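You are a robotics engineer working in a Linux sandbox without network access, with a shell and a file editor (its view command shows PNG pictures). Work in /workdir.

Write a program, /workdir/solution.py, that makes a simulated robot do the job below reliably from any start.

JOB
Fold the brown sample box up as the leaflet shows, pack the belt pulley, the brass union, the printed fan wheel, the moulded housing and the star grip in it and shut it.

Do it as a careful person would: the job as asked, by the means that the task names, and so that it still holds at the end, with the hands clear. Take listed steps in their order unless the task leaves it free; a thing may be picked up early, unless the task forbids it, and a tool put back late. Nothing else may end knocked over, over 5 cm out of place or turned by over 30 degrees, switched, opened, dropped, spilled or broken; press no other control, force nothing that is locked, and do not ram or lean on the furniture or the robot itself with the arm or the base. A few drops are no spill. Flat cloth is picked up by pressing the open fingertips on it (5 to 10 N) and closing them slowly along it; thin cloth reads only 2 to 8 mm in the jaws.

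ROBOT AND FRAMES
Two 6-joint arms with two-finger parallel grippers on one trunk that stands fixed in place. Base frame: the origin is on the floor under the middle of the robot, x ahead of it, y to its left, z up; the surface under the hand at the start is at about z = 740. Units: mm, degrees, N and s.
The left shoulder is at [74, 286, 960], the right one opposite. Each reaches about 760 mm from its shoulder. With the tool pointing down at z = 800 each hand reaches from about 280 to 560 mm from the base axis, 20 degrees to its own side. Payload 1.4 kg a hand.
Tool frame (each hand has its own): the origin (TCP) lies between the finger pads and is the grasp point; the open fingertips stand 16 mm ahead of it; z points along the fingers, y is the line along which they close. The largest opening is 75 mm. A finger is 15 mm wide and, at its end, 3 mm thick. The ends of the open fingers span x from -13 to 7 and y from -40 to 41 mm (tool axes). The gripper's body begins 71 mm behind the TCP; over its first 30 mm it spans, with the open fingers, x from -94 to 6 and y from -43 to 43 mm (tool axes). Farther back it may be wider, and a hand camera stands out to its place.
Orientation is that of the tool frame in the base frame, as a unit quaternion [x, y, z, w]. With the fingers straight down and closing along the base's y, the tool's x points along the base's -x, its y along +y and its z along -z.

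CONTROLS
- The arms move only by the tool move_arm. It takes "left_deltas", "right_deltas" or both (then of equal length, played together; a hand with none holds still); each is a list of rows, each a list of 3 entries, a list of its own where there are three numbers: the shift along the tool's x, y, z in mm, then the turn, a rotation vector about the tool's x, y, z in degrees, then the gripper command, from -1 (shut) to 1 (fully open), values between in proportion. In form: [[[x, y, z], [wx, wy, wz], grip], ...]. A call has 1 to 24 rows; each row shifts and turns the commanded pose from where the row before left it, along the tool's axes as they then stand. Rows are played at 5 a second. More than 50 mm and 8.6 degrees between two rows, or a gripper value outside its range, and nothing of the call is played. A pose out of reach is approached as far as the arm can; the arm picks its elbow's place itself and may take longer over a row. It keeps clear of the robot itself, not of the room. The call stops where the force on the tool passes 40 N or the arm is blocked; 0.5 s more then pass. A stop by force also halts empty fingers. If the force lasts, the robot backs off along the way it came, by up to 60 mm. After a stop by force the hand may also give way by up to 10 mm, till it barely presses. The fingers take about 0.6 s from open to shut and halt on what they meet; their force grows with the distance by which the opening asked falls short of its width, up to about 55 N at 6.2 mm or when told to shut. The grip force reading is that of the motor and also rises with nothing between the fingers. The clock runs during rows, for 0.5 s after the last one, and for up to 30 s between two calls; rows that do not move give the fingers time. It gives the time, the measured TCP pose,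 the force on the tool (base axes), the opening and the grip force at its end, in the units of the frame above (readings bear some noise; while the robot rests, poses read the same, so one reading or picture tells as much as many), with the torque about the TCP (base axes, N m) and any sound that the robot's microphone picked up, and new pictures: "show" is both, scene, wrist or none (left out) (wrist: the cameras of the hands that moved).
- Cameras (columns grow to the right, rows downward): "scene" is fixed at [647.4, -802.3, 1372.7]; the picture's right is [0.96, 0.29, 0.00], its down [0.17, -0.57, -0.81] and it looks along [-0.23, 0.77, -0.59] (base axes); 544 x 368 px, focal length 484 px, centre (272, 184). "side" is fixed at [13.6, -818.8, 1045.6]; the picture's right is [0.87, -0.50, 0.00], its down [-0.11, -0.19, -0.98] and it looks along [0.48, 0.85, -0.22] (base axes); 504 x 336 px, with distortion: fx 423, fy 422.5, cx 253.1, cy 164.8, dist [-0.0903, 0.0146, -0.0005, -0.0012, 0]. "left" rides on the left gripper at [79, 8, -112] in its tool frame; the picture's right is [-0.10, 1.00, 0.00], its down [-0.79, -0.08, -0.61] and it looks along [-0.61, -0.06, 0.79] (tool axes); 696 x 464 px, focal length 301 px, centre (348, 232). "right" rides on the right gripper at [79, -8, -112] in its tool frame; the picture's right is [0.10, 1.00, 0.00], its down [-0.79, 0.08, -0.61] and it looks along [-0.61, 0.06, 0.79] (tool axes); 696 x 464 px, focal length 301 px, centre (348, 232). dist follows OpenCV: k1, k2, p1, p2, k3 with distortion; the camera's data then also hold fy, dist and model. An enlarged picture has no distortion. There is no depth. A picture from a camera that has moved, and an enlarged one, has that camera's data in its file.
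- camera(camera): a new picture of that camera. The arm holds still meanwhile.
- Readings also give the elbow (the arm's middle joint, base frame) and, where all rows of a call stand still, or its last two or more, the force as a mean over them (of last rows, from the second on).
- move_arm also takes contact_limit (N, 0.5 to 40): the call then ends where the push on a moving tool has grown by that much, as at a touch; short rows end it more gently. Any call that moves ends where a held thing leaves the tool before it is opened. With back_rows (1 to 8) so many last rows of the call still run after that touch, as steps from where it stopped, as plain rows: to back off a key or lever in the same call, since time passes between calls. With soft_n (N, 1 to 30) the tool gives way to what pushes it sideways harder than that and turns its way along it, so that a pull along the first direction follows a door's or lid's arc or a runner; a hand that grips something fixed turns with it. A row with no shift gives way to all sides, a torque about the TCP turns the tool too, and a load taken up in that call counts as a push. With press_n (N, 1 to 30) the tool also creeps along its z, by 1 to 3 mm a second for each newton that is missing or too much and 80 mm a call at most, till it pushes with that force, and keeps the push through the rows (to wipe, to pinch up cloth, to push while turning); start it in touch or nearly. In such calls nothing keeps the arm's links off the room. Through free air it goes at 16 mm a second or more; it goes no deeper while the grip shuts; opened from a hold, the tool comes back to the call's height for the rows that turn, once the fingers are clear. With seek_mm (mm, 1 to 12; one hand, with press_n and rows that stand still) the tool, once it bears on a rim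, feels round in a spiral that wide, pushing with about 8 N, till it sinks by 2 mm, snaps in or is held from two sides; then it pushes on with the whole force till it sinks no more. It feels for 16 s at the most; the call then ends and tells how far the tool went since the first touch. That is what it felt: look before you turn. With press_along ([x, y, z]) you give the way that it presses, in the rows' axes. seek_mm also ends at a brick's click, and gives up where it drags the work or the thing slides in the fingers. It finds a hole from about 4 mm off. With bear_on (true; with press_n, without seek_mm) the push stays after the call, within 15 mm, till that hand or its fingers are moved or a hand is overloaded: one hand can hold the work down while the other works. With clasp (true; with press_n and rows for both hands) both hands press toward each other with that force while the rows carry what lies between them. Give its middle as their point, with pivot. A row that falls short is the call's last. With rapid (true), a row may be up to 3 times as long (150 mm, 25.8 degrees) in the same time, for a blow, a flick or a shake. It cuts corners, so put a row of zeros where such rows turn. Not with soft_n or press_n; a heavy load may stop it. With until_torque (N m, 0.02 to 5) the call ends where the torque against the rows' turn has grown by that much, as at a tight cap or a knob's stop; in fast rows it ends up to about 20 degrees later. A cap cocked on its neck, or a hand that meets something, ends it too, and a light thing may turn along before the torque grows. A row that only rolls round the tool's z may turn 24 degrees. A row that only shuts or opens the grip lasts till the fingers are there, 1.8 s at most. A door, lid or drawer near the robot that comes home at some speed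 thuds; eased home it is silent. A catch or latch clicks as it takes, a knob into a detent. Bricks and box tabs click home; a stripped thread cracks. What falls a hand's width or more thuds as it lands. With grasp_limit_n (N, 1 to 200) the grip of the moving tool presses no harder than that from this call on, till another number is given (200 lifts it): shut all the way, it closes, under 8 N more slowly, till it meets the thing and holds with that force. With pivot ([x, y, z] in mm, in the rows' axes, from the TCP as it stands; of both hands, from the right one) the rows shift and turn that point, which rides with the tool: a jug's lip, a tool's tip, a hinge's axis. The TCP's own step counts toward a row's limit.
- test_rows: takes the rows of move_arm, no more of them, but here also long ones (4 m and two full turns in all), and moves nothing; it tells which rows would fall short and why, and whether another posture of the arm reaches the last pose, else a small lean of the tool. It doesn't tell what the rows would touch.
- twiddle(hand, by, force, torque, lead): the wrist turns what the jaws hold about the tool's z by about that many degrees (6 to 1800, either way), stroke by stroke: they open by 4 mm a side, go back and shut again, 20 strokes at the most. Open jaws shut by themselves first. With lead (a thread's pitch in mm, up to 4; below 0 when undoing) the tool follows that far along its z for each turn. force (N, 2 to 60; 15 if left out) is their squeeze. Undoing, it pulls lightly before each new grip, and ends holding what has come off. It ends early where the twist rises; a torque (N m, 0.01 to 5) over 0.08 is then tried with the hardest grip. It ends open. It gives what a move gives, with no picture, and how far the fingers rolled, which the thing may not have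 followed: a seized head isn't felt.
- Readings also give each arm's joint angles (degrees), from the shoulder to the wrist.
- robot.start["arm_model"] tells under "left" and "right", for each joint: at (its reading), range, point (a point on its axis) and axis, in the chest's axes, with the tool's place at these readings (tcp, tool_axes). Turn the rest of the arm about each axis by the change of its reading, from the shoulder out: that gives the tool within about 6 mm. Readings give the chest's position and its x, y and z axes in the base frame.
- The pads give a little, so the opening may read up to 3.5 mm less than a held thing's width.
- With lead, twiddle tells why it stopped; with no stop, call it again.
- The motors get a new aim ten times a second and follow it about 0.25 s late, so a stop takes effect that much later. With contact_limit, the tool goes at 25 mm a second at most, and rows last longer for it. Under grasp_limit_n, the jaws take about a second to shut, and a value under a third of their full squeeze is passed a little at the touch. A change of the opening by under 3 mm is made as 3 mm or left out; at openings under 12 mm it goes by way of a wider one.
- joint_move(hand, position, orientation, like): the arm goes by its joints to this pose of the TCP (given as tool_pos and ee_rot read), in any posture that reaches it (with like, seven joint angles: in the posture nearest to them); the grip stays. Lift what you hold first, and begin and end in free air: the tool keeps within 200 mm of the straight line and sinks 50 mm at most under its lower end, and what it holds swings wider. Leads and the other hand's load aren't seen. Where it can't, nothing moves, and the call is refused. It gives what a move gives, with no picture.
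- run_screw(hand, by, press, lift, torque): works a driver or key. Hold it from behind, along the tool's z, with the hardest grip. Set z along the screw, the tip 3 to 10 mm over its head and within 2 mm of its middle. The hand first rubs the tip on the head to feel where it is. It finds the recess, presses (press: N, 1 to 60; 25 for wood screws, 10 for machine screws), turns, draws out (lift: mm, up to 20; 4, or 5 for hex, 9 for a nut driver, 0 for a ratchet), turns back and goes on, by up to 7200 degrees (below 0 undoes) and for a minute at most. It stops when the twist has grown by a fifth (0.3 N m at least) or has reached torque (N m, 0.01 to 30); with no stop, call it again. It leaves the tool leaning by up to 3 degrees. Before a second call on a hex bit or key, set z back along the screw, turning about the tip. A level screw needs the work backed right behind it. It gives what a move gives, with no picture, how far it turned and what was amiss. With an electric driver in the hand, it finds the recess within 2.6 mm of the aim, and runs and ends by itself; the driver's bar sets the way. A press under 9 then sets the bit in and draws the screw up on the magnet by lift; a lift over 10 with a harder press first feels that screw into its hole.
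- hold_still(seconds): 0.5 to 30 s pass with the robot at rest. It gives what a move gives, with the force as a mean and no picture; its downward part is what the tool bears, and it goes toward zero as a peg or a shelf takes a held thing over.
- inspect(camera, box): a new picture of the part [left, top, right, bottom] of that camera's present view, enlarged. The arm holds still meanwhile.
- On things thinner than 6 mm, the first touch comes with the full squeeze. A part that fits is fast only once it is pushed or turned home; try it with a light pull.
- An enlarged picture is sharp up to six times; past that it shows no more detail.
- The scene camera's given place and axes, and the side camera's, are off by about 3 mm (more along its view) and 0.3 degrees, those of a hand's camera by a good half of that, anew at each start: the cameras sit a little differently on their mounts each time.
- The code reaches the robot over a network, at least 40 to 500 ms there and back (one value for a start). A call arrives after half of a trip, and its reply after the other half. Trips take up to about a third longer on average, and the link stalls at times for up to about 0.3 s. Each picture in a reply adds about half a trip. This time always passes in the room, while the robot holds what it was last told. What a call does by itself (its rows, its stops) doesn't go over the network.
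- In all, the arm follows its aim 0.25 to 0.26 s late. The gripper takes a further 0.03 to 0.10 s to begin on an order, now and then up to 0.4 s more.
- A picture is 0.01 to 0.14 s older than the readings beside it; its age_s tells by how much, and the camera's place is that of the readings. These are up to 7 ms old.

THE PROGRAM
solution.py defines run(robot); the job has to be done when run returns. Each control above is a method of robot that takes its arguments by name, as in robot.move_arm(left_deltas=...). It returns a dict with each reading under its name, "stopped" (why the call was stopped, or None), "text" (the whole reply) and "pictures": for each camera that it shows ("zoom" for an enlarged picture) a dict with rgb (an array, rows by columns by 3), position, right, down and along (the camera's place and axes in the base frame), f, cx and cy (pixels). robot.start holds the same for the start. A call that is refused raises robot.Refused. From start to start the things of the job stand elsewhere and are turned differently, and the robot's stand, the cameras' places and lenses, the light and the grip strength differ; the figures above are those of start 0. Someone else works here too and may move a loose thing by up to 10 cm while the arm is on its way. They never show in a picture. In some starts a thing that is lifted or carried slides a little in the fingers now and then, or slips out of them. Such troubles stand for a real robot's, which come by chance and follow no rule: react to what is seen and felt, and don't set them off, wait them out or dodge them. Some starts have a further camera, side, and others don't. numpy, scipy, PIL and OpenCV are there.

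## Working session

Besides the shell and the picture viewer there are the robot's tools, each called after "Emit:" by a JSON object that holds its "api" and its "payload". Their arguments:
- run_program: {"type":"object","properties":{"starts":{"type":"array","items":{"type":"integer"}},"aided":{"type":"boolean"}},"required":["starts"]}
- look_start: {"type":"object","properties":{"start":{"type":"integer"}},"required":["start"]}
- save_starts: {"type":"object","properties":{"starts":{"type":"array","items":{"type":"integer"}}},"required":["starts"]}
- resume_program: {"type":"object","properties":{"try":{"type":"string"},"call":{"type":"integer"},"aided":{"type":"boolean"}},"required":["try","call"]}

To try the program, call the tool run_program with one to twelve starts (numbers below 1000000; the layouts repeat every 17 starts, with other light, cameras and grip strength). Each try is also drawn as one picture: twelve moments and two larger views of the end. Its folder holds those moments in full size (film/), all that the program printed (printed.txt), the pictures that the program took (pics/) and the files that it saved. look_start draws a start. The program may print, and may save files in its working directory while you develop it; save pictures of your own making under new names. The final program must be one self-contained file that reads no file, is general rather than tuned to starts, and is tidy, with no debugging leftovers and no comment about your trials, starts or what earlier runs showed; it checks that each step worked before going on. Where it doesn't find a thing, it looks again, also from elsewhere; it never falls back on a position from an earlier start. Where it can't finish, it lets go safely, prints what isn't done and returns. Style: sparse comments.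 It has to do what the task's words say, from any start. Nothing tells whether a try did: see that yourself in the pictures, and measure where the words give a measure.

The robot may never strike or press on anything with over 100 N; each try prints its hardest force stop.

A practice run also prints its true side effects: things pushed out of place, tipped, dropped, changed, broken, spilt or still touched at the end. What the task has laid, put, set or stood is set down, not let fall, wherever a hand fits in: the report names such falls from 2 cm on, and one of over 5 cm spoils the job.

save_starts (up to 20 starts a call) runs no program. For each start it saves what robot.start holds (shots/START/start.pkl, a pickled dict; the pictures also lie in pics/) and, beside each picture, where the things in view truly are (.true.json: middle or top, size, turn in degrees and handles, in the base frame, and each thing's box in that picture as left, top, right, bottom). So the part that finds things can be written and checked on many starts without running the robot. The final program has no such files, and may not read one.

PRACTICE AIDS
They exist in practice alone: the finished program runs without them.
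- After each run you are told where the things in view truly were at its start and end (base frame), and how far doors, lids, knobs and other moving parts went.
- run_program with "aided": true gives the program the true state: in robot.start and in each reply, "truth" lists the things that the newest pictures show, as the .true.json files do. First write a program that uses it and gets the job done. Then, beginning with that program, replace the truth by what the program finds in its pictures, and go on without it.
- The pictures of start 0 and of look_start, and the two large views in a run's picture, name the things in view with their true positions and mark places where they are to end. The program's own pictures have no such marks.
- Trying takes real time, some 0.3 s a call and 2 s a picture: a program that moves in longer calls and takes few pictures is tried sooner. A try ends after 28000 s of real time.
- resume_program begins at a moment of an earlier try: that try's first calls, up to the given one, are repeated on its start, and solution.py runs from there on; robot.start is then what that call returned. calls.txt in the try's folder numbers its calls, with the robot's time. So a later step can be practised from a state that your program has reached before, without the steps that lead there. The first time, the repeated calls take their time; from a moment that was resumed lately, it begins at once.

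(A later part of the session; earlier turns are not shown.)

Emit:
{"api": "run_program", "payload": {"starts": [2,3,4,6,8,10,11,12,14,15,16,9], "aided": true}}

```text
start 2: the program ran to its end; ended at 463 s after 172 calls; force stops 0; side effects: return box right side is still touched; return box inner is still touched; picture: runs/067_start2/film.png
truly, at the start (base frame, mm): brown sample box middle [339.0, -88.0, 741.0], turned -63.0 degrees; belt pulley middle [302.0, 163.0, 748.0], turned -105.0 degrees; brown sample box inside top [341.0, -87.0, 743.0], turned -63.0 degrees; brass union middle [423.0, 174.0, 749.0], turned 13.0 degrees; printed fan wheel middle [252.0, -282.0, 749.0], turned -109.0 degrees; moulded housing middle [346.0, -291.0, 748.0], turned 84.0 degrees; star grip middle [339.0, -355.0, 749.0], turned -93.0 degrees; brown sample box left side middle [288.0, 14.0, 741.0], turned to 0.0 degrees (shut 90.0, open 0.0); brown sample box right front ear middle [306.0, -232.0, 741.0], turned to -0.0 degrees (shut 90.0, open 0.0); brown sample box left front ear middle [204.0, -28.0, 741.0], turned to -0.0 degrees (shut 90.0, open 0.0); brown sample box left back ear middle [370.0, 55.0, 741.0], turned to 0.0 degrees (shut 90.0, open 0.0); brown sample box right side middle [390.0, -190.0, 741.0], turned to 0.0 degrees (shut 90.0, open 0.0); brown sample box front wall middle [257.0, -129.0, 741.0], turned to -0.0 degrees (shut 90.0, open 0.0); brown sample box back wall middle [421.0, -47.0, 741.0], turned to -0.0 degrees (shut 90.0, open 0.0); brown sample box wall top middle [234.0, -140.0, 741.0], turned to -0.0 degrees (shut 90.0, open 0.0); brown sample box left lid wing middle [455.0, 86.0, 741.0], turned to 0.0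 degrees (shut 90.0, open 0.0)
truly, at the end (base frame, mm): brown sample box middle [411.0, 9.0, 741.0], turned -88.0 degrees; belt pulley middle [308.0, 222.0, 748.0], turned -101.0 degrees; brown sample box inside top [412.0, 9.0, 743.0], turned -88.0 degrees; brass union middle [420.0, 229.0, 749.0], turned 13.0 degrees; printed fan wheel middle [252.0, -282.0, 749.0], turned -109.0 degrees; moulded housing middle [346.0, -291.0, 748.0], turned 84.0 degrees; star grip middle [339.0, -355.0, 749.0], turned -93.0 degrees; brown sample box right side middle [413.0, -82.0, 764.0], turned to 90.0 degrees (shut 90.0, open 0.0); brown sample box left front ear middle [327.0, 85.0, 772.0], turned to 55.9 degrees (shut 90.0, open 0.0); brown sample box right back ear middle [487.0, -56.0, 764.0], turned to 71.0 degrees (shut 90.0, open 0.0); brown sample box front wall middle [323.0, 7.0, 754.0], turned to 33.6 degrees (shut 90.0, open 0.0); brown sample box wall top middle [303.0, 6.0, 770.0], turned to 40.6 degrees (shut 90.0, open 0.0); brown sample box inner wall middle [310.0, 6.0, 794.0], turned to 37.1 degrees (shut 90.0, open 0.0); brown sample box left side middle [408.0, 109.0, 762.0], turned to 66.5 degrees (shut 90.0, open 0.0); brown sample box right front ear middle [345.0, -56.0, 764.0], turned to 85.5 degrees (shut 90.0, open 0.0); brown sample box back wall middle [502.0, 12.0, 742.0], turned to 0.1 degrees (shut 90.0, open 0.0)
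truly, parts that move: brown sample box left side turns from 90 (shut) to 0 (open) degrees: 0 at the start, -0.1 to 135.5 on the way, 66.5 at the end; brown sample box right front ear turns from 90 (shut) to 0 (open) degrees: -0 at the start, -3.1 to 113.6 on the way, 85.5 at the end; brown sample box left front ear turns from 90 (shut) to 0 (open) degrees: -0 at the start, -2.2 to 119.9 on the way, 55.9 at the end; brown sample box left back ear turns from 90 (shut) to 0 (open) degrees: 0 at the start, -2.1 to 137.9 on the way, 71.9 at the end; brown sample box right side turns from 90 (shut) to 0 (open) degrees: 0 at the start, -0.1 to 136 on the way, 90 at the end; brown sample box front wall turns from 90 (shut) to 0 (open) degrees: -0 at the start, -0.1 to 90.7 on the way, 33.6 at the end; brown sample box back wall turns from 90 (shut) to 0 (open) degrees: -0 at the start, -0.8 to 10.6 on the way, 0.1 at the end; brown sample box wall top turns from 90 (shut) to 0 (open) degrees: -0 at the start, -0 to 97.8 on the way, 40.6 at the end

start 3: the program ran to its end; ended at 606 s after 209 calls; force stops 0; side effects: return box right side is still touched; picture: runs/067_start3/film.png
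truly, at the start (base frame, mm): brown sample box middle [409.0, 54.0, 741.0], turned -108.0 degrees; belt pulley middle [294.0, 273.0, 748.0], turned -103.0 degrees; brown sample box inside top [411.0, 53.0, 743.0], turned -108.0 degrees; brass union middle [395.0, 282.0, 749.0], turned 0.0 degrees; printed fan wheel middle [253.0, -198.0, 749.0], turned -80.0 degrees; moulded housing middle [362.0, -197.0, 748.0], turned 54.0 degrees; star grip middle [304.0, -349.0, 749.0], turned -100.0 degrees; brown sample box wall top middle [297.0, 89.0, 741.0], turned to -0.0 degrees (shut 90.0, open 0.0); brown sample box inner wall middle [273.0, 97.0, 741.0], turned to 0.0 degrees (shut 90.0, open 0.0); brown sample box front wall middle [322.0, 81.0, 741.0], turned to -0.0 degrees (shut 90.0, open 0.0); brown sample box left front ear middle [354.0, 191.0, 741.0], turned to -0.0 degrees (shut 90.0, open 0.0); brown sample box right side middle [375.0, -55.0, 741.0], turned to 0.0 degrees (shut 90.0, open 0.0); brown sample box right front ear middle [285.0, -26.0, 741.0], turned to -0.0 degrees (shut 90.0, open 0.0); brown sample box left side middle [444.0, 163.0, 741.0], turned to 0.0 degrees (shut 90.0, open 0.0); brown sample box right back ear middle [462.0, -82.0, 741.0], turned to 0.0 degrees (shut 90.0, open 0.0); brown sample box back wall middle [497.0, 26.0, 741.0], turned to -0.0 degrees (shut 90.0, open 0.0)
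truly, at the end (base frame, mm): brown sample box middle [406.0, -1.0, 741.0], turned -93.0 degrees; belt pulley middle [294.0, 273.0, 748.0], turned -103.0 degrees; brown sample box inside top [408.0, -1.0, 743.0], turned -93.0 degrees; brass union middle [395.0, 282.0, 749.0], turned 0.0 degrees; printed fan wheel middle [291.0, -234.0, 749.0], turned -76.0 degrees; moulded housing middle [343.0, -290.0, 748.0], turned 49.0 degrees; star grip middle [304.0, -349.0, 749.0], turned -100.0 degrees; brown sample box right side middle [401.0, -93.0, 764.0], turned to 89.2 degrees (shut 90.0, open 0.0); brown sample box left front ear middle [328.0, 83.0, 771.0], turned to 53.1 degrees (shut 90.0, open 0.0); brown sample box right back ear middle [476.0, -73.0, 764.0], turned to 71.8 degrees (shut 90.0, open 0.0); brown sample box front wall middle [317.0, 4.0, 753.0], turned to 29.0 degrees (shut 90.0, open 0.0); brown sample box wall top middle [297.0, 5.0, 767.0], turned to 43.1 degrees (shut 90.0, open 0.0); brown sample box inner wall middle [302.0, 5.0, 791.0], turned to 34.7 degrees (shut 90.0, open 0.0); brown sample box left side middle [412.0, 99.0, 762.0], turned to 65.9 degrees (shut 90.0, open 0.0); brown sample box right front ear middle [334.0, -61.0, 764.0], turned to 83.3 degrees (shut 90.0, open 0.0); brown sample box back wall middle [498.0, -6.0, 741.0], turned to 0.1 degrees (shut 90.0, open 0.0)
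truly, parts that move: brown sample box wall top turns from 90 (shut) to 0 (open) degrees: -0 at the start, -0 to 97.4 on the way, 43.1 at the end; brown sample box inner wall turns from 90 (shut) to 0 (open) degrees: 0 at the start, 0 to 70 on the way, 34.7 at the end; brown sample box front wall turns from 90 (shut) to 0 (open) degrees: -0 at the start, -0.1 to 90.7 on the way, 29 at the end; brown sample box left front ear turns from 90 (shut) to 0 (open) degrees: -0 at the start, -3.4 to 116.2 on the way, 53.1 at the end; brown sample box right side turns from 90 (shut) to 0 (open) degrees: 0 at the start, -0.1 to 136.1 on the way, 89.2 at the end; brown sample box right front ear turns from 90 (shut) to 0 (open) degrees: -0 at the start, -3.3 to 113 on the way, 83.3 at the end; brown sample box left side turns from 90 (shut) to 0 (open) degrees: 0 at the start, -0.1 to 136.2 on the way, 65.9 at the end; brown sample box right back ear turns from 90 (shut) to 0 (open) degrees: 0 at the start, -3.3 to 137.6 on the way, 71.8 at the end

start 4: the program ran to its end; ended at 989 s after 290 calls; force stops 0; side effects: return box lid is still touched; return box left side is still touched; picture: runs/067_start4/film.png
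truly, at the start (base frame, mm): brown sample box middle [415.0, -12.0, 741.0], turned -87.0 degrees; belt pulley middle [312.0, 252.0, 748.0], turned -93.0 degrees; brown sample box inside top [417.0, -12.0, 743.0], turned -87.0 degrees; brass union middle [420.0, 229.0, 749.0], turned -16.0 degrees; printed fan wheel middle [243.0, -194.0, 749.0], turned -96.0 degrees; moulded housing middle [393.0, -239.0, 748.0], turned 61.0 degrees; star grip middle [308.0, -313.0, 749.0], turned -71.0 degrees; brown sample box left front ear middle [314.0, 96.0, 741.0], turned to -0.0 degrees (shut 90.0, open 0.0); brown sample box left side middle [408.0, 102.0, 741.0], turned to 0.0 degrees (shut 90.0, open 0.0); brown sample box front wall middle [324.0, -18.0, 741.0], turned to -0.0 degrees (shut 90.0, open 0.0); brown sample box wall top middle [298.0, -20.0, 741.0], turned to -0.0 degrees (shut 90.0, open 0.0); brown sample box inner wall middle [272.0, -21.0, 741.0], turned to 0.0 degrees (shut 90.0, open 0.0); brown sample box right front ear middle [328.0, -132.0, 741.0], turned to -0.0 degrees (shut 90.0, open 0.0); brown sample box left back ear middle [499.0, 107.0, 741.0], turned to 0.0 degrees (shut 90.0, open 0.0); brown sample box back wall middle [507.0, -7.0, 741.0], turned to -0.0 degrees (shut 90.0, open 0.0); brown sample box right side middle [422.0, -126.0, 741.0], turned to 0.0 degrees (shut 90.0, open 0.0)
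truly, at the end (base frame, mm): brown sample box middle [334.0, 0.0, 741.0], turned -90.0 degrees; belt pulley middle [313.0, 50.0, 751.0], turned 135.0 degrees; brown sample box inside top [336.0, 0.0, 743.0], turned -90.0 degrees; brass union middle [364.0, 28.0, 752.0], turned 153.0 degrees; printed fan wheel middle [365.0, -22.0, 752.0], turned -128.0 degrees; moulded housing middle [311.0, -49.0, 752.0], turned 90.0 degrees; star grip middle [312.0, 1.0, 752.0], turned 34.0 degrees; brown sample box lid flap middle [299.0, 0.0, 875.0], turned to 65.8 degrees (shut 90.0, open 0.0); brown sample box left side middle [335.0, 91.0, 764.0], turned to 91.5 degrees (shut 90.0, open 0.0); brown sample box left lid wing middle [346.0, 91.0, 825.0], turned to 76.7 degrees (shut 90.0, open 0.0); brown sample box lid middle [360.0, 0.0, 834.0], turned to 41.9 degrees (shut 90.0, open 0.0); brown sample box left front ear middle [269.0, 63.0, 763.0], turned to 89.6 degrees (shut 90.0, open 0.0); brown sample box wall top middle [268.0, 0.0, 787.0], turned to 83.8 degrees (shut 90.0, open 0.0); brown sample box inner wall middle [272.0, 0.0, 765.0], turned to 95.3 degrees (shut 90.0, open 0.0); brown sample box front wall middle [265.0, 0.0, 764.0], turned to 89.4 degrees (shut 90.0, open 0.0); brown sample box left back ear middle [400.0, 65.0, 763.0], turned to 90.5 degrees (shut 90.0, open 0.0)
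truly, parts that move: brown sample box left front ear turns from 90 (shut) to 0 (open) degrees: -0 at the start, -5.2 to 115.6 on the way, 89.6 at the end; brown sample box left side turns from 90 (shut) to 0 (open) degrees: 0 at the start, -0.1 to 137.1 on the way, 91.5 at the end; brown sample box front wall turns from 90 (shut) to 0 (open) degrees: -0 at the start, -0.1 to 90.7 on the way, 89.4 at the end; brown sample box wall top turns from 90 (shut) to 0 (open) degrees: -0 at the start, -0 to 97.6 on the way, 83.8 at the end; brown sample box inner wall turns from 90 (shut) to 0 (open) degrees: 0 at the start, 0 to 110.3 on the way, 95.3 at the end; brown sample box right front ear turns from 90 (shut) to 0 (open) degrees: -0 at the start, -1.5 to 113.4 on the way, 89.6 at the end; brown sample box left back ear turns from 90 (shut) to 0 (open) degrees: 0 at the start, -5.2 to 172 on the way, 90.5 at the end; brown sample box back wall turns from 90 (shut) to 0 (open) degrees: -0 at the start, -0.8 to 79.4 on the way, 43.4 at the end

start 6: the program ran to its end; ended at 880 s after 263 calls; force stops 0; side effects: none; picture: runs/067_start6/film.png
truly, at the start (base frame, mm): brown sample box middle [473.0, 77.0, 741.0], turned -85.0 degrees; belt pulley middle [316.0, 365.0, 748.0], turned -71.0 degrees; brown sample box inside top [475.0, 78.0, 743.0], turned -85.0 degrees; brass union middle [428.0, 376.0, 749.0], turned 1.0 degrees; printed fan wheel middle [335.0, -113.0, 749.0], turned -101.0 degrees; moulded housing middle [439.0, -145.0, 748.0], turned 111.0 degrees; star grip middle [401.0, -229.0, 749.0], turned -103.0 degrees; brown sample box left front ear middle [368.0, 182.0, 741.0], turned to -0.0 degrees (shut 90.0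, open 0.0); brown sample box right front ear middle [390.0, -45.0, 741.0], turned to -0.0 degrees (shut 90.0, open 0.0); brown sample box left side middle [462.0, 191.0, 741.0], turned to 0.0 degrees (shut 90.0, open 0.0); brown sample box inner wall middle [331.0, 64.0, 741.0], turned to 0.0 degrees (shut 90.0, open 0.0); brown sample box wall top middle [356.0, 66.0, 741.0], turned to -0.0 degrees (shut 90.0, open 0.0); brown sample box right side middle [484.0, -36.0, 741.0], turned to 0.0 degrees (shut 90.0, open 0.0); brown sample box front wall middle [382.0, 69.0, 741.0], turned to -0.0 degrees (shut 90.0, open 0.0); brown sample box left back ear middle [553.0, 199.0, 741.0], turned to 0.0 degrees (shut 90.0, open 0.0); brown sample box back wall middle [564.0, 86.0, 741.0], turned to -0.0 degrees (shut 90.0, open 0.0)
truly, at the end (base frame, mm): brown sample box middle [344.0, -5.0, 741.0], turned -88.0 degrees; belt pulley middle [317.0, 45.0, 751.0], turned 107.0 degrees; brown sample box inside top [345.0, -5.0, 743.0], turned -88.0 degrees; brass union middle [368.0, 20.0, 752.0], turned -88.0 degrees; printed fan wheel middle [322.0, -57.0, 752.0], turned 83.0 degrees; moulded housing middle [320.0, -7.0, 751.0], turned -88.0 degrees; star grip middle [374.0, -29.0, 752.0], turned -35.0 degrees; brown sample box right lid wing middle [351.0, -89.0, 769.0], turned to 99.1 degrees (shut 90.0, open 0.0); brown sample box left lid wing middle [345.0, 79.0, 770.0], turned to 103.2 degrees (shut 90.0, open 0.0); brown sample box right side middle [347.0, -96.0, 764.0], turned to 91.1 degrees (shut 90.0, open 0.0); brown sample box left side middle [341.0, 86.0, 764.0], turned to 91.4 degrees (shut 90.0, open 0.0); brown sample box right back ear middle [412.0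, -68.0, 763.0], turned to 89.4 degrees (shut 90.0, open 0.0); brown sample box left back ear middle [407.0, 63.0, 763.0], turned to 89.4 degrees (shut 90.0, open 0.0); brown sample box lid middle [351.0, -4.0, 786.0], turned to 93.1 degrees (shut 90.0, open 0.0); brown sample box right front ear middle [280.0, -69.0, 763.0], turned to 89.6 degrees (shut 90.0, open 0.0); brown sample box left front ear middle [276.0, 55.0, 763.0], turned to 89.6 degrees (shut 90.0, open 0.0)
truly, parts that move: brown sample box left front ear turns from 90 (shut) to 0 (open) degrees: -0 at the start, -3.9 to 114.5 on the way, 89.6 at the end; brown sample box right front ear turns from 90 (shut) to 0 (open) degrees: -0 at the start, -2.7 to 113 on the way, 89.6 at the end; brown sample box left side turns from 90 (shut) to 0 (open) degrees: 0 at the start, -0.1 to 136.4 on the way, 91.4 at the end; brown sample box inner wall turns from 90 (shut) to 0 (open) degrees: 0 at the start, 0 to 107 on the way, 94.1 at the end; brown sample box wall top turns from 90 (shut) to 0 (open) degrees: -0 at the start, -0 to 95.4 on the way, 84.9 at the end; brown sample box right side turns from 90 (shut) to 0 (open) degrees: 0 at the start, -0.1 to 135.8 on the way, 91.1 at the end; brown sample box front wall turns from 90 (shut) to 0 (open) degrees: -0 at the start, -0.1 to 90.7 on the way, 89.4 at the end; brown sample box left back ear turns from 90 (shut) to 0 (open) degrees: 0 at the start, -3.9 to 169.2 on the way, 89.4 at the end

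start 8: the program ran to its end; ended at 714 s after 238 calls; force stops 0; side effects: none; picture: runs/067_start8/film.png
truly, at the start (base frame, mm): brown sample box middle [392.0, -5.0, 741.0], turned -97.0 degrees; belt pulley middle [305.0, 290.0, 748.0], turned -91.0 degrees; brown sample box inside top [394.0, -5.0, 743.0], turned -97.0 degrees; brass union middle [390.0, 301.0, 749.0], turned -5.0 degrees; printed fan wheel middle [242.0, -178.0, 749.0], turned -111.0 degrees; moulded housing middle [409.0, -207.0, 748.0], turned 101.0 degrees; star grip middle [349.0, -298.0, 749.0], turned -94.0 degrees; brown sample box left front ear middle [313.0, 120.0, 741.0], turned to -0.0 degrees (shut 90.0, open 0.0); brown sample box left side middle [407.0, 108.0, 741.0], turned to 0.0 degrees (shut 90.0, open 0.0); brown sample box front wall middle [301.0, 6.0, 741.0], turned to -0.0 degrees (shut 90.0, open 0.0); brown sample box wall top middle [276.0, 9.0, 741.0], turned to -0.0 degrees (shut 90.0, open 0.0); brown sample box inner wall middle [250.0, 13.0, 741.0], turned to 0.0 degrees (shut 90.0, open 0.0); brown sample box left back ear middle [497.0, 96.0, 741.0], turned to 0.0 degrees (shut 90.0, open 0.0); brown sample box right front ear middle [284.0, -107.0, 741.0], turned to -0.0 degrees (shut 90.0, open 0.0); brown sample box right side middle [378.0, -119.0, 741.0], turned to 0.0 degrees (shut 90.0, open 0.0); brown sample box back wall middle [483.0, -17.0, 741.0], turned to -0.0 degrees (shut 90.0, open 0.0)
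truly, at the end (base frame, mm): brown sample box middle [355.0, 3.0, 741.0], turned -89.0 degrees; belt pulley middle [327.0, 53.0, 751.0], turned 154.0 degrees; brown sample box inside top [357.0, 3.0, 743.0], turned -89.0 degrees; brass union middle [381.0, 32.0, 752.0], turned 151.0 degrees; printed fan wheel middle [330.0, -48.0, 752.0], turned 10.0 degrees; moulded housing middle [331.0, -2.0, 751.0], turned -89.0 degrees; star grip middle [382.0, -22.0, 752.0], turned 74.0 degrees; brown sample box left lid wing middle [358.0, 86.0, 770.0], turned to 102.9 degrees (shut 90.0, open 0.0); brown sample box left side middle [353.0, 94.0, 764.0], turned to 90.5 degrees (shut 90.0, open 0.0); brown sample box right lid wing middle [361.0, -81.0, 769.0], turned to 99.3 degrees (shut 90.0, open 0.0); brown sample box right side middle [357.0, -88.0, 764.0], turned to 90.8 degrees (shut 90.0, open 0.0); brown sample box left back ear middle [420.0, 70.0, 764.0], turned to 89.4 degrees (shut 90.0, open 0.0); brown sample box right back ear middle [422.0, -62.0, 764.0], turned to 89.4 degrees (shut 90.0, open 0.0); brown sample box lid middle [362.0, 3.0, 786.0], turned to 93.2 degrees (shut 90.0, open 0.0); brown sample box left front ear middle [288.0, 64.0, 764.0], turned to 89.6 degrees (shut 90.0, open 0.0); brown sample box right front ear middle [290.0, -61.0, 764.0], turned to 89.6 degrees (shut 90.0, open 0.0)
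truly, parts that move: brown sample box left front ear turns from 90 (shut) to 0 (open) degrees: -0 at the start, -3.7 to 116.1 on the way, 89.6 at the end; brown sample box left side turns from 90 (shut) to 0 (open) degrees: 0 at the start, -0.1 to 136.4 on the way, 90.5 at the end; brown sample box front wall turns from 90 (shut) to 0 (open) degrees: -0 at the start, -0.1 to 90.7 on the way, 89.4 at the end; brown sample box wall top turns from 90 (shut) to 0 (open) degrees: -0 at the start, -0 to 96.9 on the way, 86 at the end; brown sample box inner wall turns from 90 (shut) to 0 (open) degrees: 0 at the start, 0 to 110 on the way, 93.1 at the end; brown sample box left back ear turns from 90 (shut) to 0 (open) degrees: 0 at the start, -3.7 to 171.3 on the way, 89.4 at the end; brown sample box right front ear turns from 90 (shut) to 0 (open) degrees: -0 at the start, -1.5 to 112.5 on the way, 89.6 at the end; brown sample box right side turns from 90 (shut) to 0 (open) degrees: 0 at the start, -0.1 to 135.1 on the way, 90.8 at the end

start 10: the program ran to its end; ended at 731 s after 237 calls; force stops 0; side effects: none; picture: runs/067_start10/film.png
truly, at the start (base frame, mm): brown sample box middle [326.0, 14.0, 741.0], turned -117.0 degrees; belt pulley middle [267.0, 270.0, 748.0], turned -84.0 degrees; brown sample box inside top [328.0, 13.0, 743.0], turned -117.0 degrees; brass union middle [421.0, 280.0, 749.0], turned -29.0 degrees; printed fan wheel middle [274.0, -223.0, 749.0], turned -80.0 degrees; moulded housing middle [348.0, -210.0, 748.0], turned 78.0 degrees; star grip middle [343.0, -292.0, 749.0], turned -113.0 degrees; brown sample box left front ear middle [295.0, 158.0, 741.0], turned to -0.0 degrees (shut 90.0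, open 0.0); brown sample box right back ear middle [355.0, -129.0, 741.0], turned to 0.0 degrees (shut 90.0, open 0.0); brown sample box left side middle [379.0, 115.0, 741.0], turned to 0.0 degrees (shut 90.0, open 0.0); brown sample box front wall middle [245.0, 56.0, 741.0], turned to -0.0 degrees (shut 90.0, open 0.0); brown sample box wall top middle [222.0, 68.0, 741.0], turned to -0.0 degrees (shut 90.0, open 0.0); brown sample box right lid wing middle [439.0, -162.0, 741.0], turned to 0.0 degrees (shut 90.0, open 0.0); brown sample box inner wall middle [199.0, 80.0, 741.0], turned to 0.0 degrees (shut 90.0, open 0.0); brown sample box right side middle [274.0, -88.0, 741.0], turned to 0.0 degrees (shut 90.0, open 0.0); brown sample box left back ear middle [460.0, 73.0, 741.0], turned to 0.0 degrees (shut 90.0, open 0.0)
truly, at the end (base frame, mm): brown sample box middle [319.0, -1.0, 741.0], turned -89.0 degrees; belt pulley middle [297.0, 49.0, 751.0], turned 132.0 degrees; brown sample box inside top [321.0, -1.0, 743.0], turned -89.0 degrees; brass union middle [348.0, 23.0, 752.0], turned 151.0 degrees; printed fan wheel middle [301.0, -51.0, 752.0], turned -43.0 degrees; moulded housing middle [352.0, -32.0, 751.0], turned -90.0 degrees; star grip middle [300.0, 0.0, 752.0], turned 75.0 degrees; brown sample box right lid wing middle [325.0, -86.0, 769.0], turned to 98.0 degrees (shut 90.0, open 0.0); brown sample box left lid wing middle [323.0, 82.0, 769.0], turned to 102.7 degrees (shut 90.0, open 0.0); brown sample box right side middle [320.0, -93.0, 764.0], turned to 90.0 degrees (shut 90.0, open 0.0); brown sample box left side middle [318.0, 90.0, 764.0], turned to 91.6 degrees (shut 90.0, open 0.0); brown sample box right back ear middle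 [386.0, -66.0, 764.0], turned to 89.4 degrees (shut 90.0, open 0.0); brown sample box left back ear middle [384.0, 65.0, 763.0], turned to 89.5 degrees (shut 90.0, open 0.0); brown sample box lid middle [326.0, -1.0, 785.0], turned to 93.7 degrees (shut 90.0, open 0.0); brown sample box right front ear middle [254.0, -65.0, 764.0], turned to 89.6 degrees (shut 90.0, open 0.0); brown sample box left front ear middle [253.0, 60.0, 763.0], turned to 89.6 degrees (shut 90.0, open 0.0)
truly, parts that move: brown sample box left front ear turns from 90 (shut) to 0 (open) degrees: -0 at the start, -4.2 to 114.8 on the way, 89.6 at the end; brown sample box right back ear turns from 90 (shut) to 0 (open) degrees: 0 at the start, -3.1 to 170.2 on the way, 89.4 at the end; brown sample box left side turns from 90 (shut) to 0 (open) degrees: 0 at the start, -0.1 to 136.6 on the way, 91.6 at the end; brown sample box front wall turns from 90 (shut) to 0 (open) degrees: -0 at the start, -0.1 to 90.7 on the way, 89.4 at the end; brown sample box wall top turns from 90 (shut) to 0 (open) degrees: -0 at the start, -0 to 96.3 on the way, 86.4 at the end; brown sample box right lid wing turns from 90 (shut) to 0 (open) degrees: 0 at the start, 0 to 172 on the way, 98 at the end; brown sample box inner wall turns from 90 (shut) to 0 (open) degrees: 0 at the start, 0 to 109.7 on the way, 92.7 at the end; brown sample box right side turns from 90 (shut) to 0 (open) degrees: 0 at the start, -0.1 to 136 on the way, 90 at the end

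start 11: the program ran to its end; ended at 871 s after 263 calls; force stops 0; side effects: none; picture: runs/067_start11/film.png
truly, at the start (base frame, mm): brown sample box middle [468.0, -31.0, 741.0], turned -125.0 degrees; belt pulley middle [357.0, 247.0, 748.0], turned -105.0 degrees; brown sample box inside top [470.0, -32.0, 743.0], turned -125.0 degrees; brass union middle [495.0, 242.0, 749.0], turned 10.0 degrees; printed fan wheel middle [347.0, -205.0, 749.0], turned -81.0 degrees; moulded housing middle [489.0, -260.0, 748.0], turned 79.0 degrees; star grip middle [414.0, -308.0, 749.0], turned -80.0 degrees; brown sample box right front ear middle [326.0, -72.0, 741.0], turned to -0.0 degrees (shut 90.0, open 0.0); brown sample box right side middle [404.0, -125.0, 741.0], turned to 0.0 degrees (shut 90.0, open 0.0); brown sample box front wall middle [393.0, 21.0, 741.0], turned to -0.0 degrees (shut 90.0, open 0.0); brown sample box right back ear middle [479.0, -177.0, 741.0], turned to 0.0 degrees (shut 90.0, open 0.0); brown sample box wall top middle [372.0, 35.0, 741.0], turned to -0.0 degrees (shut 90.0, open 0.0); brown sample box inner wall middle [351.0, 50.0, 741.0], turned to 0.0 degrees (shut 90.0, open 0.0); brown sample box back wall middle [544.0, -83.0, 741.0], turned to -0.0 degrees (shut 90.0, open 0.0); brown sample box left front ear middle [455.0, 116.0, 741.0], turned to -0.0 degrees (shut 90.0, open 0.0); brown sample box right lid wing middle [559.0, -220.0, 741.0], turned to 0.0 degrees (shut 90.0, open 0.0)
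truly, at the end (base frame, mm): brown sample box middle [356.0, -1.0, 741.0], turned -92.0 degrees; brown sample box inside top [358.0, -1.0, 743.0], turned -92.0 degrees; brass union middle [381.0, 23.0, 752.0], turned -93.0 degrees; printed fan wheel middle [331.0, -50.0, 752.0], turned 7.0 degrees; moulded housing middle [383.0, -29.0, 751.0], turned -93.0 degrees; star grip middle [336.0, 1.0, 752.0], turned 33.0 degrees; brown sample box left lid wing middle [364.0, 82.0, 770.0], turned to 103.1 degrees (shut 90.0, open 0.0); brown sample box right lid wing middle [357.0, -85.0, 770.0], turned to 100.6 degrees (shut 90.0, open 0.0); brown sample box left side middle [360.0, 90.0, 764.0], turned to 89.7 degrees (shut 90.0, open 0.0); brown sample box right side middle [352.0, -92.0, 764.0], turned to 90.3 degrees (shut 90.0, open 0.0); brown sample box right back ear middle [419.0, -70.0, 764.0], turned to 89.4 degrees (shut 90.0, open 0.0); brown sample box left back ear middle [425.0, 62.0, 764.0], turned to 89.4 degrees (shut 90.0, open 0.0); brown sample box lid middle [363.0, -1.0, 786.0], turned to 93.0 degrees (shut 90.0, open 0.0); brown sample box left front ear middle [293.0, 65.0, 764.0], turned to 89.6 degrees (shut 90.0, open 0.0); brown sample box right front ear middle [288.0, -61.0, 764.0], turned to 89.6 degrees (shut 90.0, open 0.0); brown sample box back wall middle [426.0, -4.0, 764.0], turned to 87.3 degrees (shut 90.0, open 0.0)
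truly, parts that move: brown sample box right front ear turns from 90 (shut) to 0 (open) degrees: -0 at the start, -1.9 to 113.5 on the way, 89.6 at the end; brown sample box right side turns from 90 (shut) to 0 (open) degrees: 0 at the start, -0.1 to 135.3 on the way, 90.3 at the end; brown sample box front wall turns from 90 (shut) to 0 (open) degrees: -0 at the start, -0.1 to 90.7 on the way, 89.4 at the end; brown sample box right back ear turns from 90 (shut) to 0 (open) degrees: 0 at the start, -1.9 to 172 on the way, 89.4 at the end; brown sample box wall top turns from 90 (shut) to 0 (open) degrees: -0 at the start, -0 to 97.1 on the way, 84.5 at the end; brown sample box inner wall turns from 90 (shut) to 0 (open) degrees: 0 at the start, 0 to 110.2 on the way, 94.5 at the end; brown sample box back wall turns from 90 (shut) to 0 (open) degrees: -0 at the start, -0.7 to 87.3 on the way, 87.3 at the end; brown sample box left front ear turns from 90 (shut) to 0 (open) degrees: -0 at the start, -2.6 to 114 on the way, 89.6 at the end

start 12: the program ran to its end; ended at 791 s after 244 calls; force stops 0; side effects: none; picture: runs/067_start12/film.png
truly, at the start (base frame, mm): brown sample box middle [384.0, 44.0, 741.0], turned -88.0 degrees; belt pulley middle [307.0, 280.0, 748.0], turned -70.0 degrees; brown sample box inside top [385.0, 45.0, 743.0], turned -88.0 degrees; brass union middle [472.0, 298.0, 749.0], turned -17.0 degrees; printed fan wheel middle [322.0, -202.0, 749.0], turned -103.0 degrees; moulded housing middle [427.0, -160.0, 748.0], turned 89.0 degrees; star grip middle [350.0, -282.0, 749.0], turned -93.0 degrees; brown sample box right front ear middle [293.0, -73.0, 741.0], turned to -0.0 degrees (shut 90.0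, open 0.0); brown sample box right side middle [387.0, -70.0, 741.0], turned to 0.0 degrees (shut 90.0, open 0.0); brown sample box left front ear middle [286.0, 155.0, 741.0], turned to -0.0 degrees (shut 90.0, open 0.0); brown sample box left side middle [380.0, 159.0, 741.0], turned to 0.0 degrees (shut 90.0, open 0.0); brown sample box front wall middle [292.0, 41.0, 741.0], turned to -0.0 degrees (shut 90.0, open 0.0); brown sample box wall top middle [266.0, 41.0, 741.0], turned to -0.0 degrees (shut 90.0, open 0.0); brown sample box inner wall middle [241.0, 40.0, 741.0], turned to 0.0 degrees (shut 90.0, open 0.0); brown sample box right back ear middle [479.0, -66.0, 741.0], turned to 0.0 degrees (shut 90.0, open 0.0); brown sample box left back ear middle [471.0, 161.0, 741.0], turned to 0.0 degrees (shut 90.0, open 0.0)
truly, at the end (base frame, mm): brown sample box middle [348.0, 2.0, 741.0], turned -89.0 degrees; belt pulley middle [321.0, 46.0, 751.0], turned 166.0 degrees; brown sample box inside top [350.0, 2.0, 743.0], turned -89.0 degrees; brass union middle [371.0, 23.0, 752.0], turned 152.0 degrees; printed fan wheel middle [322.0, -51.0, 752.0], turned 87.0 degrees; moulded housing middle [322.0, 2.0, 751.0], turned -89.0 degrees; star grip middle [375.0, -21.0, 752.0], turned 38.0 degrees; brown sample box right lid wing middle [355.0, -83.0, 769.0], turned to 99.2 degrees (shut 90.0, open 0.0); brown sample box left lid wing middle [350.0, 85.0, 770.0], turned to 103.1 degrees (shut 90.0, open 0.0); brown sample box right side middle [350.0, -90.0, 764.0], turned to 90.5 degrees (shut 90.0, open 0.0); brown sample box left side middle [346.0, 93.0, 764.0], turned to 90.9 degrees (shut 90.0, open 0.0); brown sample box right back ear middle [416.0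, -63.0, 764.0], turned to 89.4 degrees (shut 90.0, open 0.0); brown sample box left back ear middle [412.0, 69.0, 763.0], turned to 89.4 degrees (shut 90.0, open 0.0); brown sample box lid middle [355.0, 2.0, 786.0], turned to 93.1 degrees (shut 90.0, open 0.0); brown sample box right front ear middle [284.0, -63.0, 764.0], turned to 89.6 degrees (shut 90.0, open 0.0); brown sample box left front ear middle [281.0, 62.0, 764.0], turned to 89.6 degrees (shut 90.0, open 0.0)
truly, parts that move: brown sample box right front ear turns from 90 (shut) to 0 (open) degrees: -0 at the start, -4.3 to 113.9 on the way, 89.6 at the end; brown sample box right side turns from 90 (shut) to 0 (open) degrees: 0 at the start, -0.1 to 136.6 on the way, 90.5 at the end; brown sample box left front ear turns from 90 (shut) to 0 (open) degrees: -0 at the start, -3.6 to 114.7 on the way, 89.6 at the end; brown sample box left side turns from 90 (shut) to 0 (open) degrees: 0 at the start, -0.1 to 136.3 on the way, 90.9 at the end; brown sample box front wall turns from 90 (shut) to 0 (open) degrees: -0 at the start, -0.1 to 90.7 on the way, 89.4 at the end; brown sample box wall top turns from 90 (shut) to 0 (open) degrees: -0 at the start, -0 to 97.2 on the way, 85.6 at the end; brown sample box inner wall turns from 90 (shut) to 0 (open) degrees: 0 at the start, 0 to 109.8 on the way, 93.5 at the end; brown sample box right back ear turns from 90 (shut) to 0 (open) degrees: 0 at the start, -4.2 to 170.8 on the way, 89.4 at the end

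start 14: the program ran to its end; ended at 840 s after 265 calls; force stops 1, the hardest at 40 N; side effects: sample pulley is still touched; picture: runs/067_start14/film.png
truly, at the start (base frame, mm): brown sample box middle [506.0, -98.0, 741.0], turned -122.0 degrees; belt pulley middle [379.0, 165.0, 748.0], turned -119.0 degrees; brown sample box inside top [507.0, -99.0, 743.0], turned -122.0 degrees; brass union middle [477.0, 191.0, 749.0], turned 0.0 degrees; printed fan wheel middle [402.0, -300.0, 749.0], turned -63.0 degrees; moulded housing middle [479.0, -280.0, 748.0], turned 83.0 degrees; star grip middle [463.0, -336.0, 749.0], turned -94.0 degrees; brown sample box right side middle [445.0, -195.0, 741.0], turned to 0.0 degrees (shut 90.0, open 0.0); brown sample box right back ear middle [522.0, -243.0, 741.0], turned to 0.0 degrees (shut 90.0, open 0.0); brown sample box right front ear middle [365.0, -144.0, 741.0], turned to -0.0 degrees (shut 90.0, open 0.0); brown sample box right lid wing middle [603.0, -283.0, 741.0], turned to 0.0 degrees (shut 90.0, open 0.0); brown sample box back wall middle [583.0, -147.0, 741.0], turned to -0.0 degrees (shut 90.0, open 0.0); brown sample box front wall middle [428.0, -49.0, 741.0], turned to -0.0 degrees (shut 90.0, open 0.0); brown sample box wall top middle [406.0, -35.0, 741.0], turned to -0.0 degrees (shut 90.0, open 0.0); brown sample box inner wall middle [385.0, -22.0, 741.0], turned to 0.0 degrees (shut 90.0, open 0.0); brown sample box lid middle [656.0, -194.0, 741.0], turned to 0.0 degrees (shut 90.0, open 0.0)
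truly, at the end (base frame, mm): brown sample box middle [350.0, -1.0, 741.0], turned -90.0 degrees; belt pulley middle [325.0, 162.0, 772.0], turned 114.0 degrees; brown sample box inside top [351.0, -1.0, 743.0], turned -90.0 degrees; brass union middle [325.0, 163.0, 790.0], turned -90.0 degrees; printed fan wheel middle [326.0, -51.0, 752.0], turned 75.0 degrees; moulded housing middle [377.0, -28.0, 751.0], turned -91.0 degrees; star grip middle [463.0, -336.0, 749.0], turned -94.0 degrees; brown sample box left side middle [349.0, 90.0, 764.0], turned to 90.7 degrees (shut 90.0, open 0.0); brown sample box left front ear middle [284.0, 61.0, 764.0], turned to 89.6 degrees (shut 90.0, open 0.0); brown sample box left back ear middle [415.0, 65.0, 764.0], turned to 89.9 degrees (shut 90.0, open 0.0); brown sample box inner wall middle [288.0, -1.0, 765.0], turned to 93.0 degrees (shut 90.0, open 0.0); brown sample box wall top middle [284.0, -1.0, 787.0], turned to 86.1 degrees (shut 90.0, open 0.0); brown sample box front wall middle [280.0, -1.0, 764.0], turned to 89.4 degrees (shut 90.0, open 0.0); brown sample box left lid wing middle [499.0, 88.0, 821.0], turned to 83.9 degrees (shut 90.0, open 0.0); brown sample box back wall middle [437.0, -1.0, 755.0], turned to 36.0 degrees (shut 90.0, open 0.0); brown sample box right front ear middle [284.0, -64.0, 764.0], turned to 89.6 degrees (shut 90.0, open 0.0)
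truly, parts that move: brown sample box right side turns from 90 (shut) to 0 (open) degrees: 0 at the start, -0.3 to 136.5 on the way, 90.8 at the end; brown sample box right back ear turns from 90 (shut) to 0 (open) degrees: 0 at the start, -3.9 to 172 on the way, 90.5 at the end; brown sample box right front ear turns from 90 (shut) to 0 (open) degrees: -0 at the start, -3.9 to 113.4 on the way, 89.6 at the end; brown sample box right lid wing turns from 90 (shut) to 0 (open) degrees: 0 at the start, 0 to 172 on the way, 80.5 at the end; brown sample box back wall turns from 90 (shut) to 0 (open) degrees: -0 at the start, -0.7 to 38.7 on the way, 36 at the end; brown sample box front wall turns from 90 (shut) to 0 (open) degrees: -0 at the start, -0.1 to 90.7 on the way, 89.4 at the end; brown sample box wall top turns from 90 (shut) to 0 (open) degrees: -0 at the start, -0.2 to 97.3 on the way, 86.1 at the end; brown sample box inner wall turns from 90 (shut) to 0 (open) degrees: 0 at the start, 0 to 106.3 on the way, 93 at the end

start 15: the program ran to its end; ended at 690 s after 235 calls; force stops 0; side effects: none; picture: runs/067_start15/film.png
truly, at the start (base frame, mm): brown sample box middle [355.0, -99.0, 741.0], turned -64.0 degrees; belt pulley middle [289.0, 200.0, 748.0], turned -103.0 degrees; brown sample box inside top [356.0, -99.0, 743.0], turned -64.0 degrees; brass union middle [389.0, 201.0, 749.0], turned -5.0 degrees; printed fan wheel middle [292.0, -302.0, 749.0], turned -95.0 degrees; moulded housing middle [401.0, -298.0, 748.0], turned 101.0 degrees; star grip middle [327.0, -382.0, 749.0], turned -96.0 degrees; brown sample box right front ear middle [320.0, -243.0, 741.0], turned to -0.0 degrees (shut 90.0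, open 0.0); brown sample box right side middle [405.0, -202.0, 741.0], turned to 0.0 degrees (shut 90.0, open 0.0); brown sample box left side middle [305.0, 3.0, 741.0], turned to 0.0 degrees (shut 90.0, open 0.0); brown sample box wall top middle [249.0, -151.0, 741.0], turned to -0.0 degrees (shut 90.0, open 0.0); brown sample box inner wall middle [226.0, -162.0, 741.0], turned to 0.0 degrees (shut 90.0, open 0.0); brown sample box front wall middle [272.0, -139.0, 741.0], turned to -0.0 degrees (shut 90.0, open 0.0); brown sample box left front ear middle [220.0, -38.0, 741.0], turned to -0.0 degrees (shut 90.0, open 0.0); brown sample box left back ear middle [387.0, 43.0, 741.0], turned to 0.0 degrees (shut 90.0, open 0.0); brown sample box right back ear middle [486.0, -162.0, 741.0], turned to 0.0 degrees (shut 90.0, open 0.0)
truly, at the end (base frame, mm): brown sample box middle [339.0, -15.0, 741.0], turned -90.0 degrees; belt pulley middle [316.0, 34.0, 751.0], turned 172.0 degrees; brown sample box inside top [340.0, -15.0, 743.0], turned -90.0 degrees; brass union middle [368.0, 9.0, 752.0], turned -150.0 degrees; printed fan wheel middle [315.0, -70.0, 752.0], turned 80.0 degrees; moulded housing middle [315.0, -17.0, 751.0], turned -90.0 degrees; star grip middle [366.0, -40.0, 752.0], turned 74.0 degrees; brown sample box right lid wing middle [343.0, -100.0, 769.0], turned to 98.3 degrees (shut 90.0, open 0.0); brown sample box right side middle [339.0, -107.0, 764.0], turned to 90.7 degrees (shut 90.0, open 0.0); brown sample box left lid wing middle [343.0, 68.0, 770.0], turned to 103.2 degrees (shut 90.0, open 0.0); brown sample box left side middle [339.0, 76.0, 764.0], turned to 90.5 degrees (shut 90.0, open 0.0); brown sample box right back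 ear middle [405.0, -81.0, 764.0], turned to 89.4 degrees (shut 90.0, open 0.0); brown sample box left back ear middle [405.0, 51.0, 764.0], turned to 89.4 degrees (shut 90.0, open 0.0); brown sample box lid middle [346.0, -15.0, 786.0], turned to 93.1 degrees (shut 90.0, open 0.0); brown sample box right front ear middle [273.0, -78.0, 764.0], turned to 89.6 degrees (shut 90.0, open 0.0); brown sample box left front ear middle [273.0, 47.0, 764.0], turned to 89.6 degrees (shut 90.0, open 0.0)
truly, parts that move: brown sample box right front ear turns from 90 (shut) to 0 (open) degrees: -0 at the start, -3.2 to 113.5 on the way, 89.6 at the end; brown sample box right side turns from 90 (shut) to 0 (open) degrees: 0 at the start, -0.1 to 136.1 on the way, 90.7 at the end; brown sample box left side turns from 90 (shut) to 0 (open) degrees: 0 at the start, -0.1 to 135.5 on the way, 90.5 at the end; brown sample box wall top turns from 90 (shut) to 0 (open) degrees: -0 at the start, -0 to 96.7 on the way, 86 at the end; brown sample box inner wall turns from 90 (shut) to 0 (open) degrees: 0 at the start, 0 to 109.1 on the way, 93.1 at the end; brown sample box front wall turns from 90 (shut) to 0 (open) degrees: -0 at the start, -0.1 to 90.7 on the way, 89.4 at the end; brown sample box left front ear turns from 90 (shut) to 0 (open) degrees: -0 at the start, -2.3 to 118.1 on the way, 89.6 at the end; brown sample box left back ear turns from 90 (shut) to 0 (open) degrees: 0 at the start, -2.2 to 172 on the way, 89.4 at the end

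start 16: the program ran to its end; ended at 776 s after 249 calls; force stops 0; side effects: none; picture: runs/067_start16/film.png
truly, at the start (base frame, mm): brown sample box middle [388.0, -45.0, 741.0], turned -73.0 degrees; belt pulley middle [374.0, 206.0, 748.0], turned -89.0 degrees; brown sample box inside top [389.0, -45.0, 743.0], turned -73.0 degrees; brass union middle [501.0, 222.0, 749.0], turned 7.0 degrees; printed fan wheel middle [400.0, -249.0, 749.0], turned -54.0 degrees; moulded housing middle [460.0, -258.0, 748.0], turned 77.0 degrees; star grip middle [440.0, -394.0, 749.0], turned -116.0 degrees; brown sample box right front ear middle [330.0, -182.0, 741.0], turned to -0.0 degrees (shut 90.0, open 0.0); brown sample box right side middle [420.0, -155.0, 741.0], turned to 0.0 degrees (shut 90.0, open 0.0); brown sample box wall top middle [275.0, -79.0, 741.0], turned to -0.0 degrees (shut 90.0, open 0.0); brown sample box inner wall middle [251.0, -86.0, 741.0], turned to -0.0 degrees (shut 90.0, open 0.0); brown sample box front wall middle [300.0, -72.0, 741.0], turned to -0.0 degrees (shut 90.0, open 0.0); brown sample box right back ear middle [508.0, -129.0, 741.0], turned to 0.0 degrees (shut 90.0, open 0.0); brown sample box back wall middle [476.0, -19.0, 741.0], turned to -0.0 degrees (shut 90.0, open 0.0); brown sample box left front ear middle [265.0, 37.0, 741.0], turned to -0.0 degrees (shut 90.0, open 0.0); brown sample box left side middle [355.0, 64.0, 741.0], turned to 0.0 degrees (shut 90.0, open 0.0)
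truly, at the end (base frame, mm): brown sample box middle [344.0, -5.0, 741.0], turned -91.0 degrees; belt pulley middle [320.0, 47.0, 751.0], turned 158.0 degrees; brown sample box inside top [346.0, -5.0, 743.0], turned -91.0 degrees; brass union middle [371.0, 21.0, 752.0], turned -152.0 degrees; printed fan wheel middle [370.0, -29.0, 752.0], turned 60.0 degrees; moulded housing middle [320.0, -4.0, 751.0], turned -91.0 degrees; star grip middle [317.0, -53.0, 752.0], turned 72.0 degrees; brown sample box right lid wing middle [347.0, -89.0, 769.0], turned to 99.8 degrees (shut 90.0, open 0.0); brown sample box left lid wing middle [351.0, 78.0, 769.0], turned to 103.1 degrees (shut 90.0, open 0.0); brown sample box right side middle [343.0, -96.0, 764.0], turned to 90.6 degrees (shut 90.0, open 0.0); brown sample box left side middle [346.0, 87.0, 764.0], turned to 89.5 degrees (shut 90.0, open 0.0); brown sample box right back ear middle [409.0, -72.0, 764.0], turned to 89.4 degrees (shut 90.0, open 0.0); brown sample box left back ear middle [412.0, 60.0, 764.0], turned to 89.4 degrees (shut 90.0, open 0.0); brown sample box lid middle [352.0, -5.0, 786.0], turned to 93.2 degrees (shut 90.0, open 0.0); brown sample box right front ear middle [277.0, -66.0, 764.0], turned to 89.6 degrees (shut 90.0, open 0.0); brown sample box left front ear middle [280.0, 60.0, 764.0], turned to 89.6 degrees (shut 90.0, open 0.0)
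truly, parts that move: brown sample box right front ear turns from 90 (shut) to 0 (open) degrees: -0 at the start, -2.2 to 113.2 on the way, 89.6 at the end; brown sample box right side turns from 90 (shut) to 0 (open) degrees: 0 at the start, -0.1 to 135.5 on the way, 90.6 at the end; brown sample box wall top turns from 90 (shut) to 0 (open) degrees: -0 at the start, -0.1 to 97.8 on the way, 86 at the end; brown sample box inner wall turns from 90 (shut) to 0 (open) degrees: -0 at the start, -0 to 109.7 on the way, 93.1 at the end; brown sample box front wall turns from 90 (shut) to 0 (open) degrees: -0 at the start, -0.1 to 90.7 on the way, 89.4 at the end; brown sample box right back ear turns from 90 (shut) to 0 (open) degrees: 0 at the start, -2.1 to 172 on the way, 89.4 at the end; brown sample box back wall turns from 90 (shut) to 0 (open) degrees: -0 at the start, -0.7 to 39.5 on the way, 28.1 at the end; brown sample box left front ear turns from 90 (shut) to 0 (open) degrees: -0 at the start, -3.7 to 118 on the way, 89.6 at the end

start 9: the program ran to its end; ended at 776 s after 245 calls; force stops 0; side effects: none; picture: runs/067_start9/film.png
truly, at the start (base frame, mm): brown sample box middle [443.0, -13.0, 741.0], turned -117.0 degrees; belt pulley middle [338.0, 215.0, 748.0], turned -118.0 degrees; brown sample box inside top [444.0, -14.0, 743.0], turned -117.0 degrees; brass union middle [473.0, 261.0, 749.0], turned 2.0 degrees; printed fan wheel middle [318.0, -198.0, 749.0], turned -75.0 degrees; moulded housing middle [461.0, -244.0, 748.0], turned 85.0 degrees; star grip middle [395.0, -344.0, 749.0], turned -124.0 degrees; brown sample box inner wall middle [315.0, 51.0, 741.0], turned to 0.0 degrees (shut 90.0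, open 0.0); brown sample box wall top middle [338.0, 40.0, 741.0], turned to -0.0 degrees (shut 90.0, open 0.0); brown sample box right side middle [392.0, -115.0, 741.0], turned to 0.0 degrees (shut 90.0, open 0.0); brown sample box front wall middle [361.0, 28.0, 741.0], turned to -0.0 degrees (shut 90.0, open 0.0); brown sample box right front ear middle [307.0, -73.0, 741.0], turned to -0.0 degrees (shut 90.0, open 0.0); brown sample box right back ear middle [473.0, -156.0, 741.0], turned to 0.0 degrees (shut 90.0, open 0.0); brown sample box left front ear middle [410.0, 131.0, 741.0], turned to -0.0 degrees (shut 90.0, open 0.0); brown sample box right lid wing middle [558.0, -187.0, 741.0], turned to 0.0 degrees (shut 90.0, open 0.0); brown sample box back wall middle [525.0, -54.0, 741.0], turned to -0.0 degrees (shut 90.0, open 0.0)
truly, at the end (base frame, mm): brown sample box middle [352.0, 4.0, 741.0], turned -88.0 degrees; belt pulley middle [325.0, 54.0, 751.0], turned 127.0 degrees; brown sample box inside top [354.0, 4.0, 743.0], turned -88.0 degrees; brass union middle [377.0, 31.0, 752.0], turned -88.0 degrees; printed fan wheel middle [331.0, -47.0, 752.0], turned 62.0 degrees; moulded housing middle [382.0, -21.0, 751.0], turned -89.0 degrees; star grip middle [329.0, 5.0, 752.0], turned 73.0 degrees; brown sample box right lid wing middle [360.0, -80.0, 768.0], turned to 99.8 degrees (shut 90.0, open 0.0); brown sample box left lid wing middle [354.0, 87.0, 768.0], turned to 103.2 degrees (shut 90.0, open 0.0); brown sample box right side middle [355.0, -87.0, 764.0], turned to 90.0 degrees (shut 90.0, open 0.0); brown sample box left side middle [349.0, 96.0, 764.0], turned to 89.9 degrees (shut 90.0, open 0.0); brown sample box right back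 ear middle [420.0, -60.0, 764.0], turned to 89.4 degrees (shut 90.0, open 0.0); brown sample box left back ear middle [416.0, 72.0, 764.0], turned to 89.4 degrees (shut 90.0, open 0.0); brown sample box lid middle [359.0, 4.0, 785.0], turned to 94.2 degrees (shut 90.0, open 0.0); brown sample box right front ear middle [288.0, -61.0, 764.0], turned to 89.6 degrees (shut 90.0, open 0.0); brown sample box left front ear middle [284.0, 65.0, 764.0], turned to 89.6 degrees (shut 90.0, open 0.0)
truly, parts that move: brown sample box inner wall turns from 90 (shut) to 0 (open) degrees: 0 at the start, 0 to 108.7 on the way, 96.2 at the end; brown sample box wall top turns from 90 (shut) to 0 (open) degrees: -0 at the start, -0 to 95.4 on the way, 82.8 at the end; brown sample box right side turns from 90 (shut) to 0 (open) degrees: 0 at the start, -0.1 to 135.7 on the way, 90 at the end; brown sample box front wall turns from 90 (shut) to 0 (open) degrees: -0 at the start, -0.1 to 90.7 on the way, 89.4 at the end; brown sample box right front ear turns from 90 (shut) to 0 (open) degrees: -0 at the start, -2.5 to 113.1 on the way, 89.6 at the end; brown sample box right back ear turns from 90 (shut) to 0 (open) degrees: 0 at the start, -2.5 to 171.9 on the way, 89.4 at the end; brown sample box left front ear turns from 90 (shut) to 0 (open) degrees: -0 at the start, -2.4 to 118.4 on the way, 89.6 at the end; brown sample box right lid wing turns from 90 (shut) to 0 (open) degrees: 0 at the start, 0 to 172 on the way, 99.8 at the end
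```

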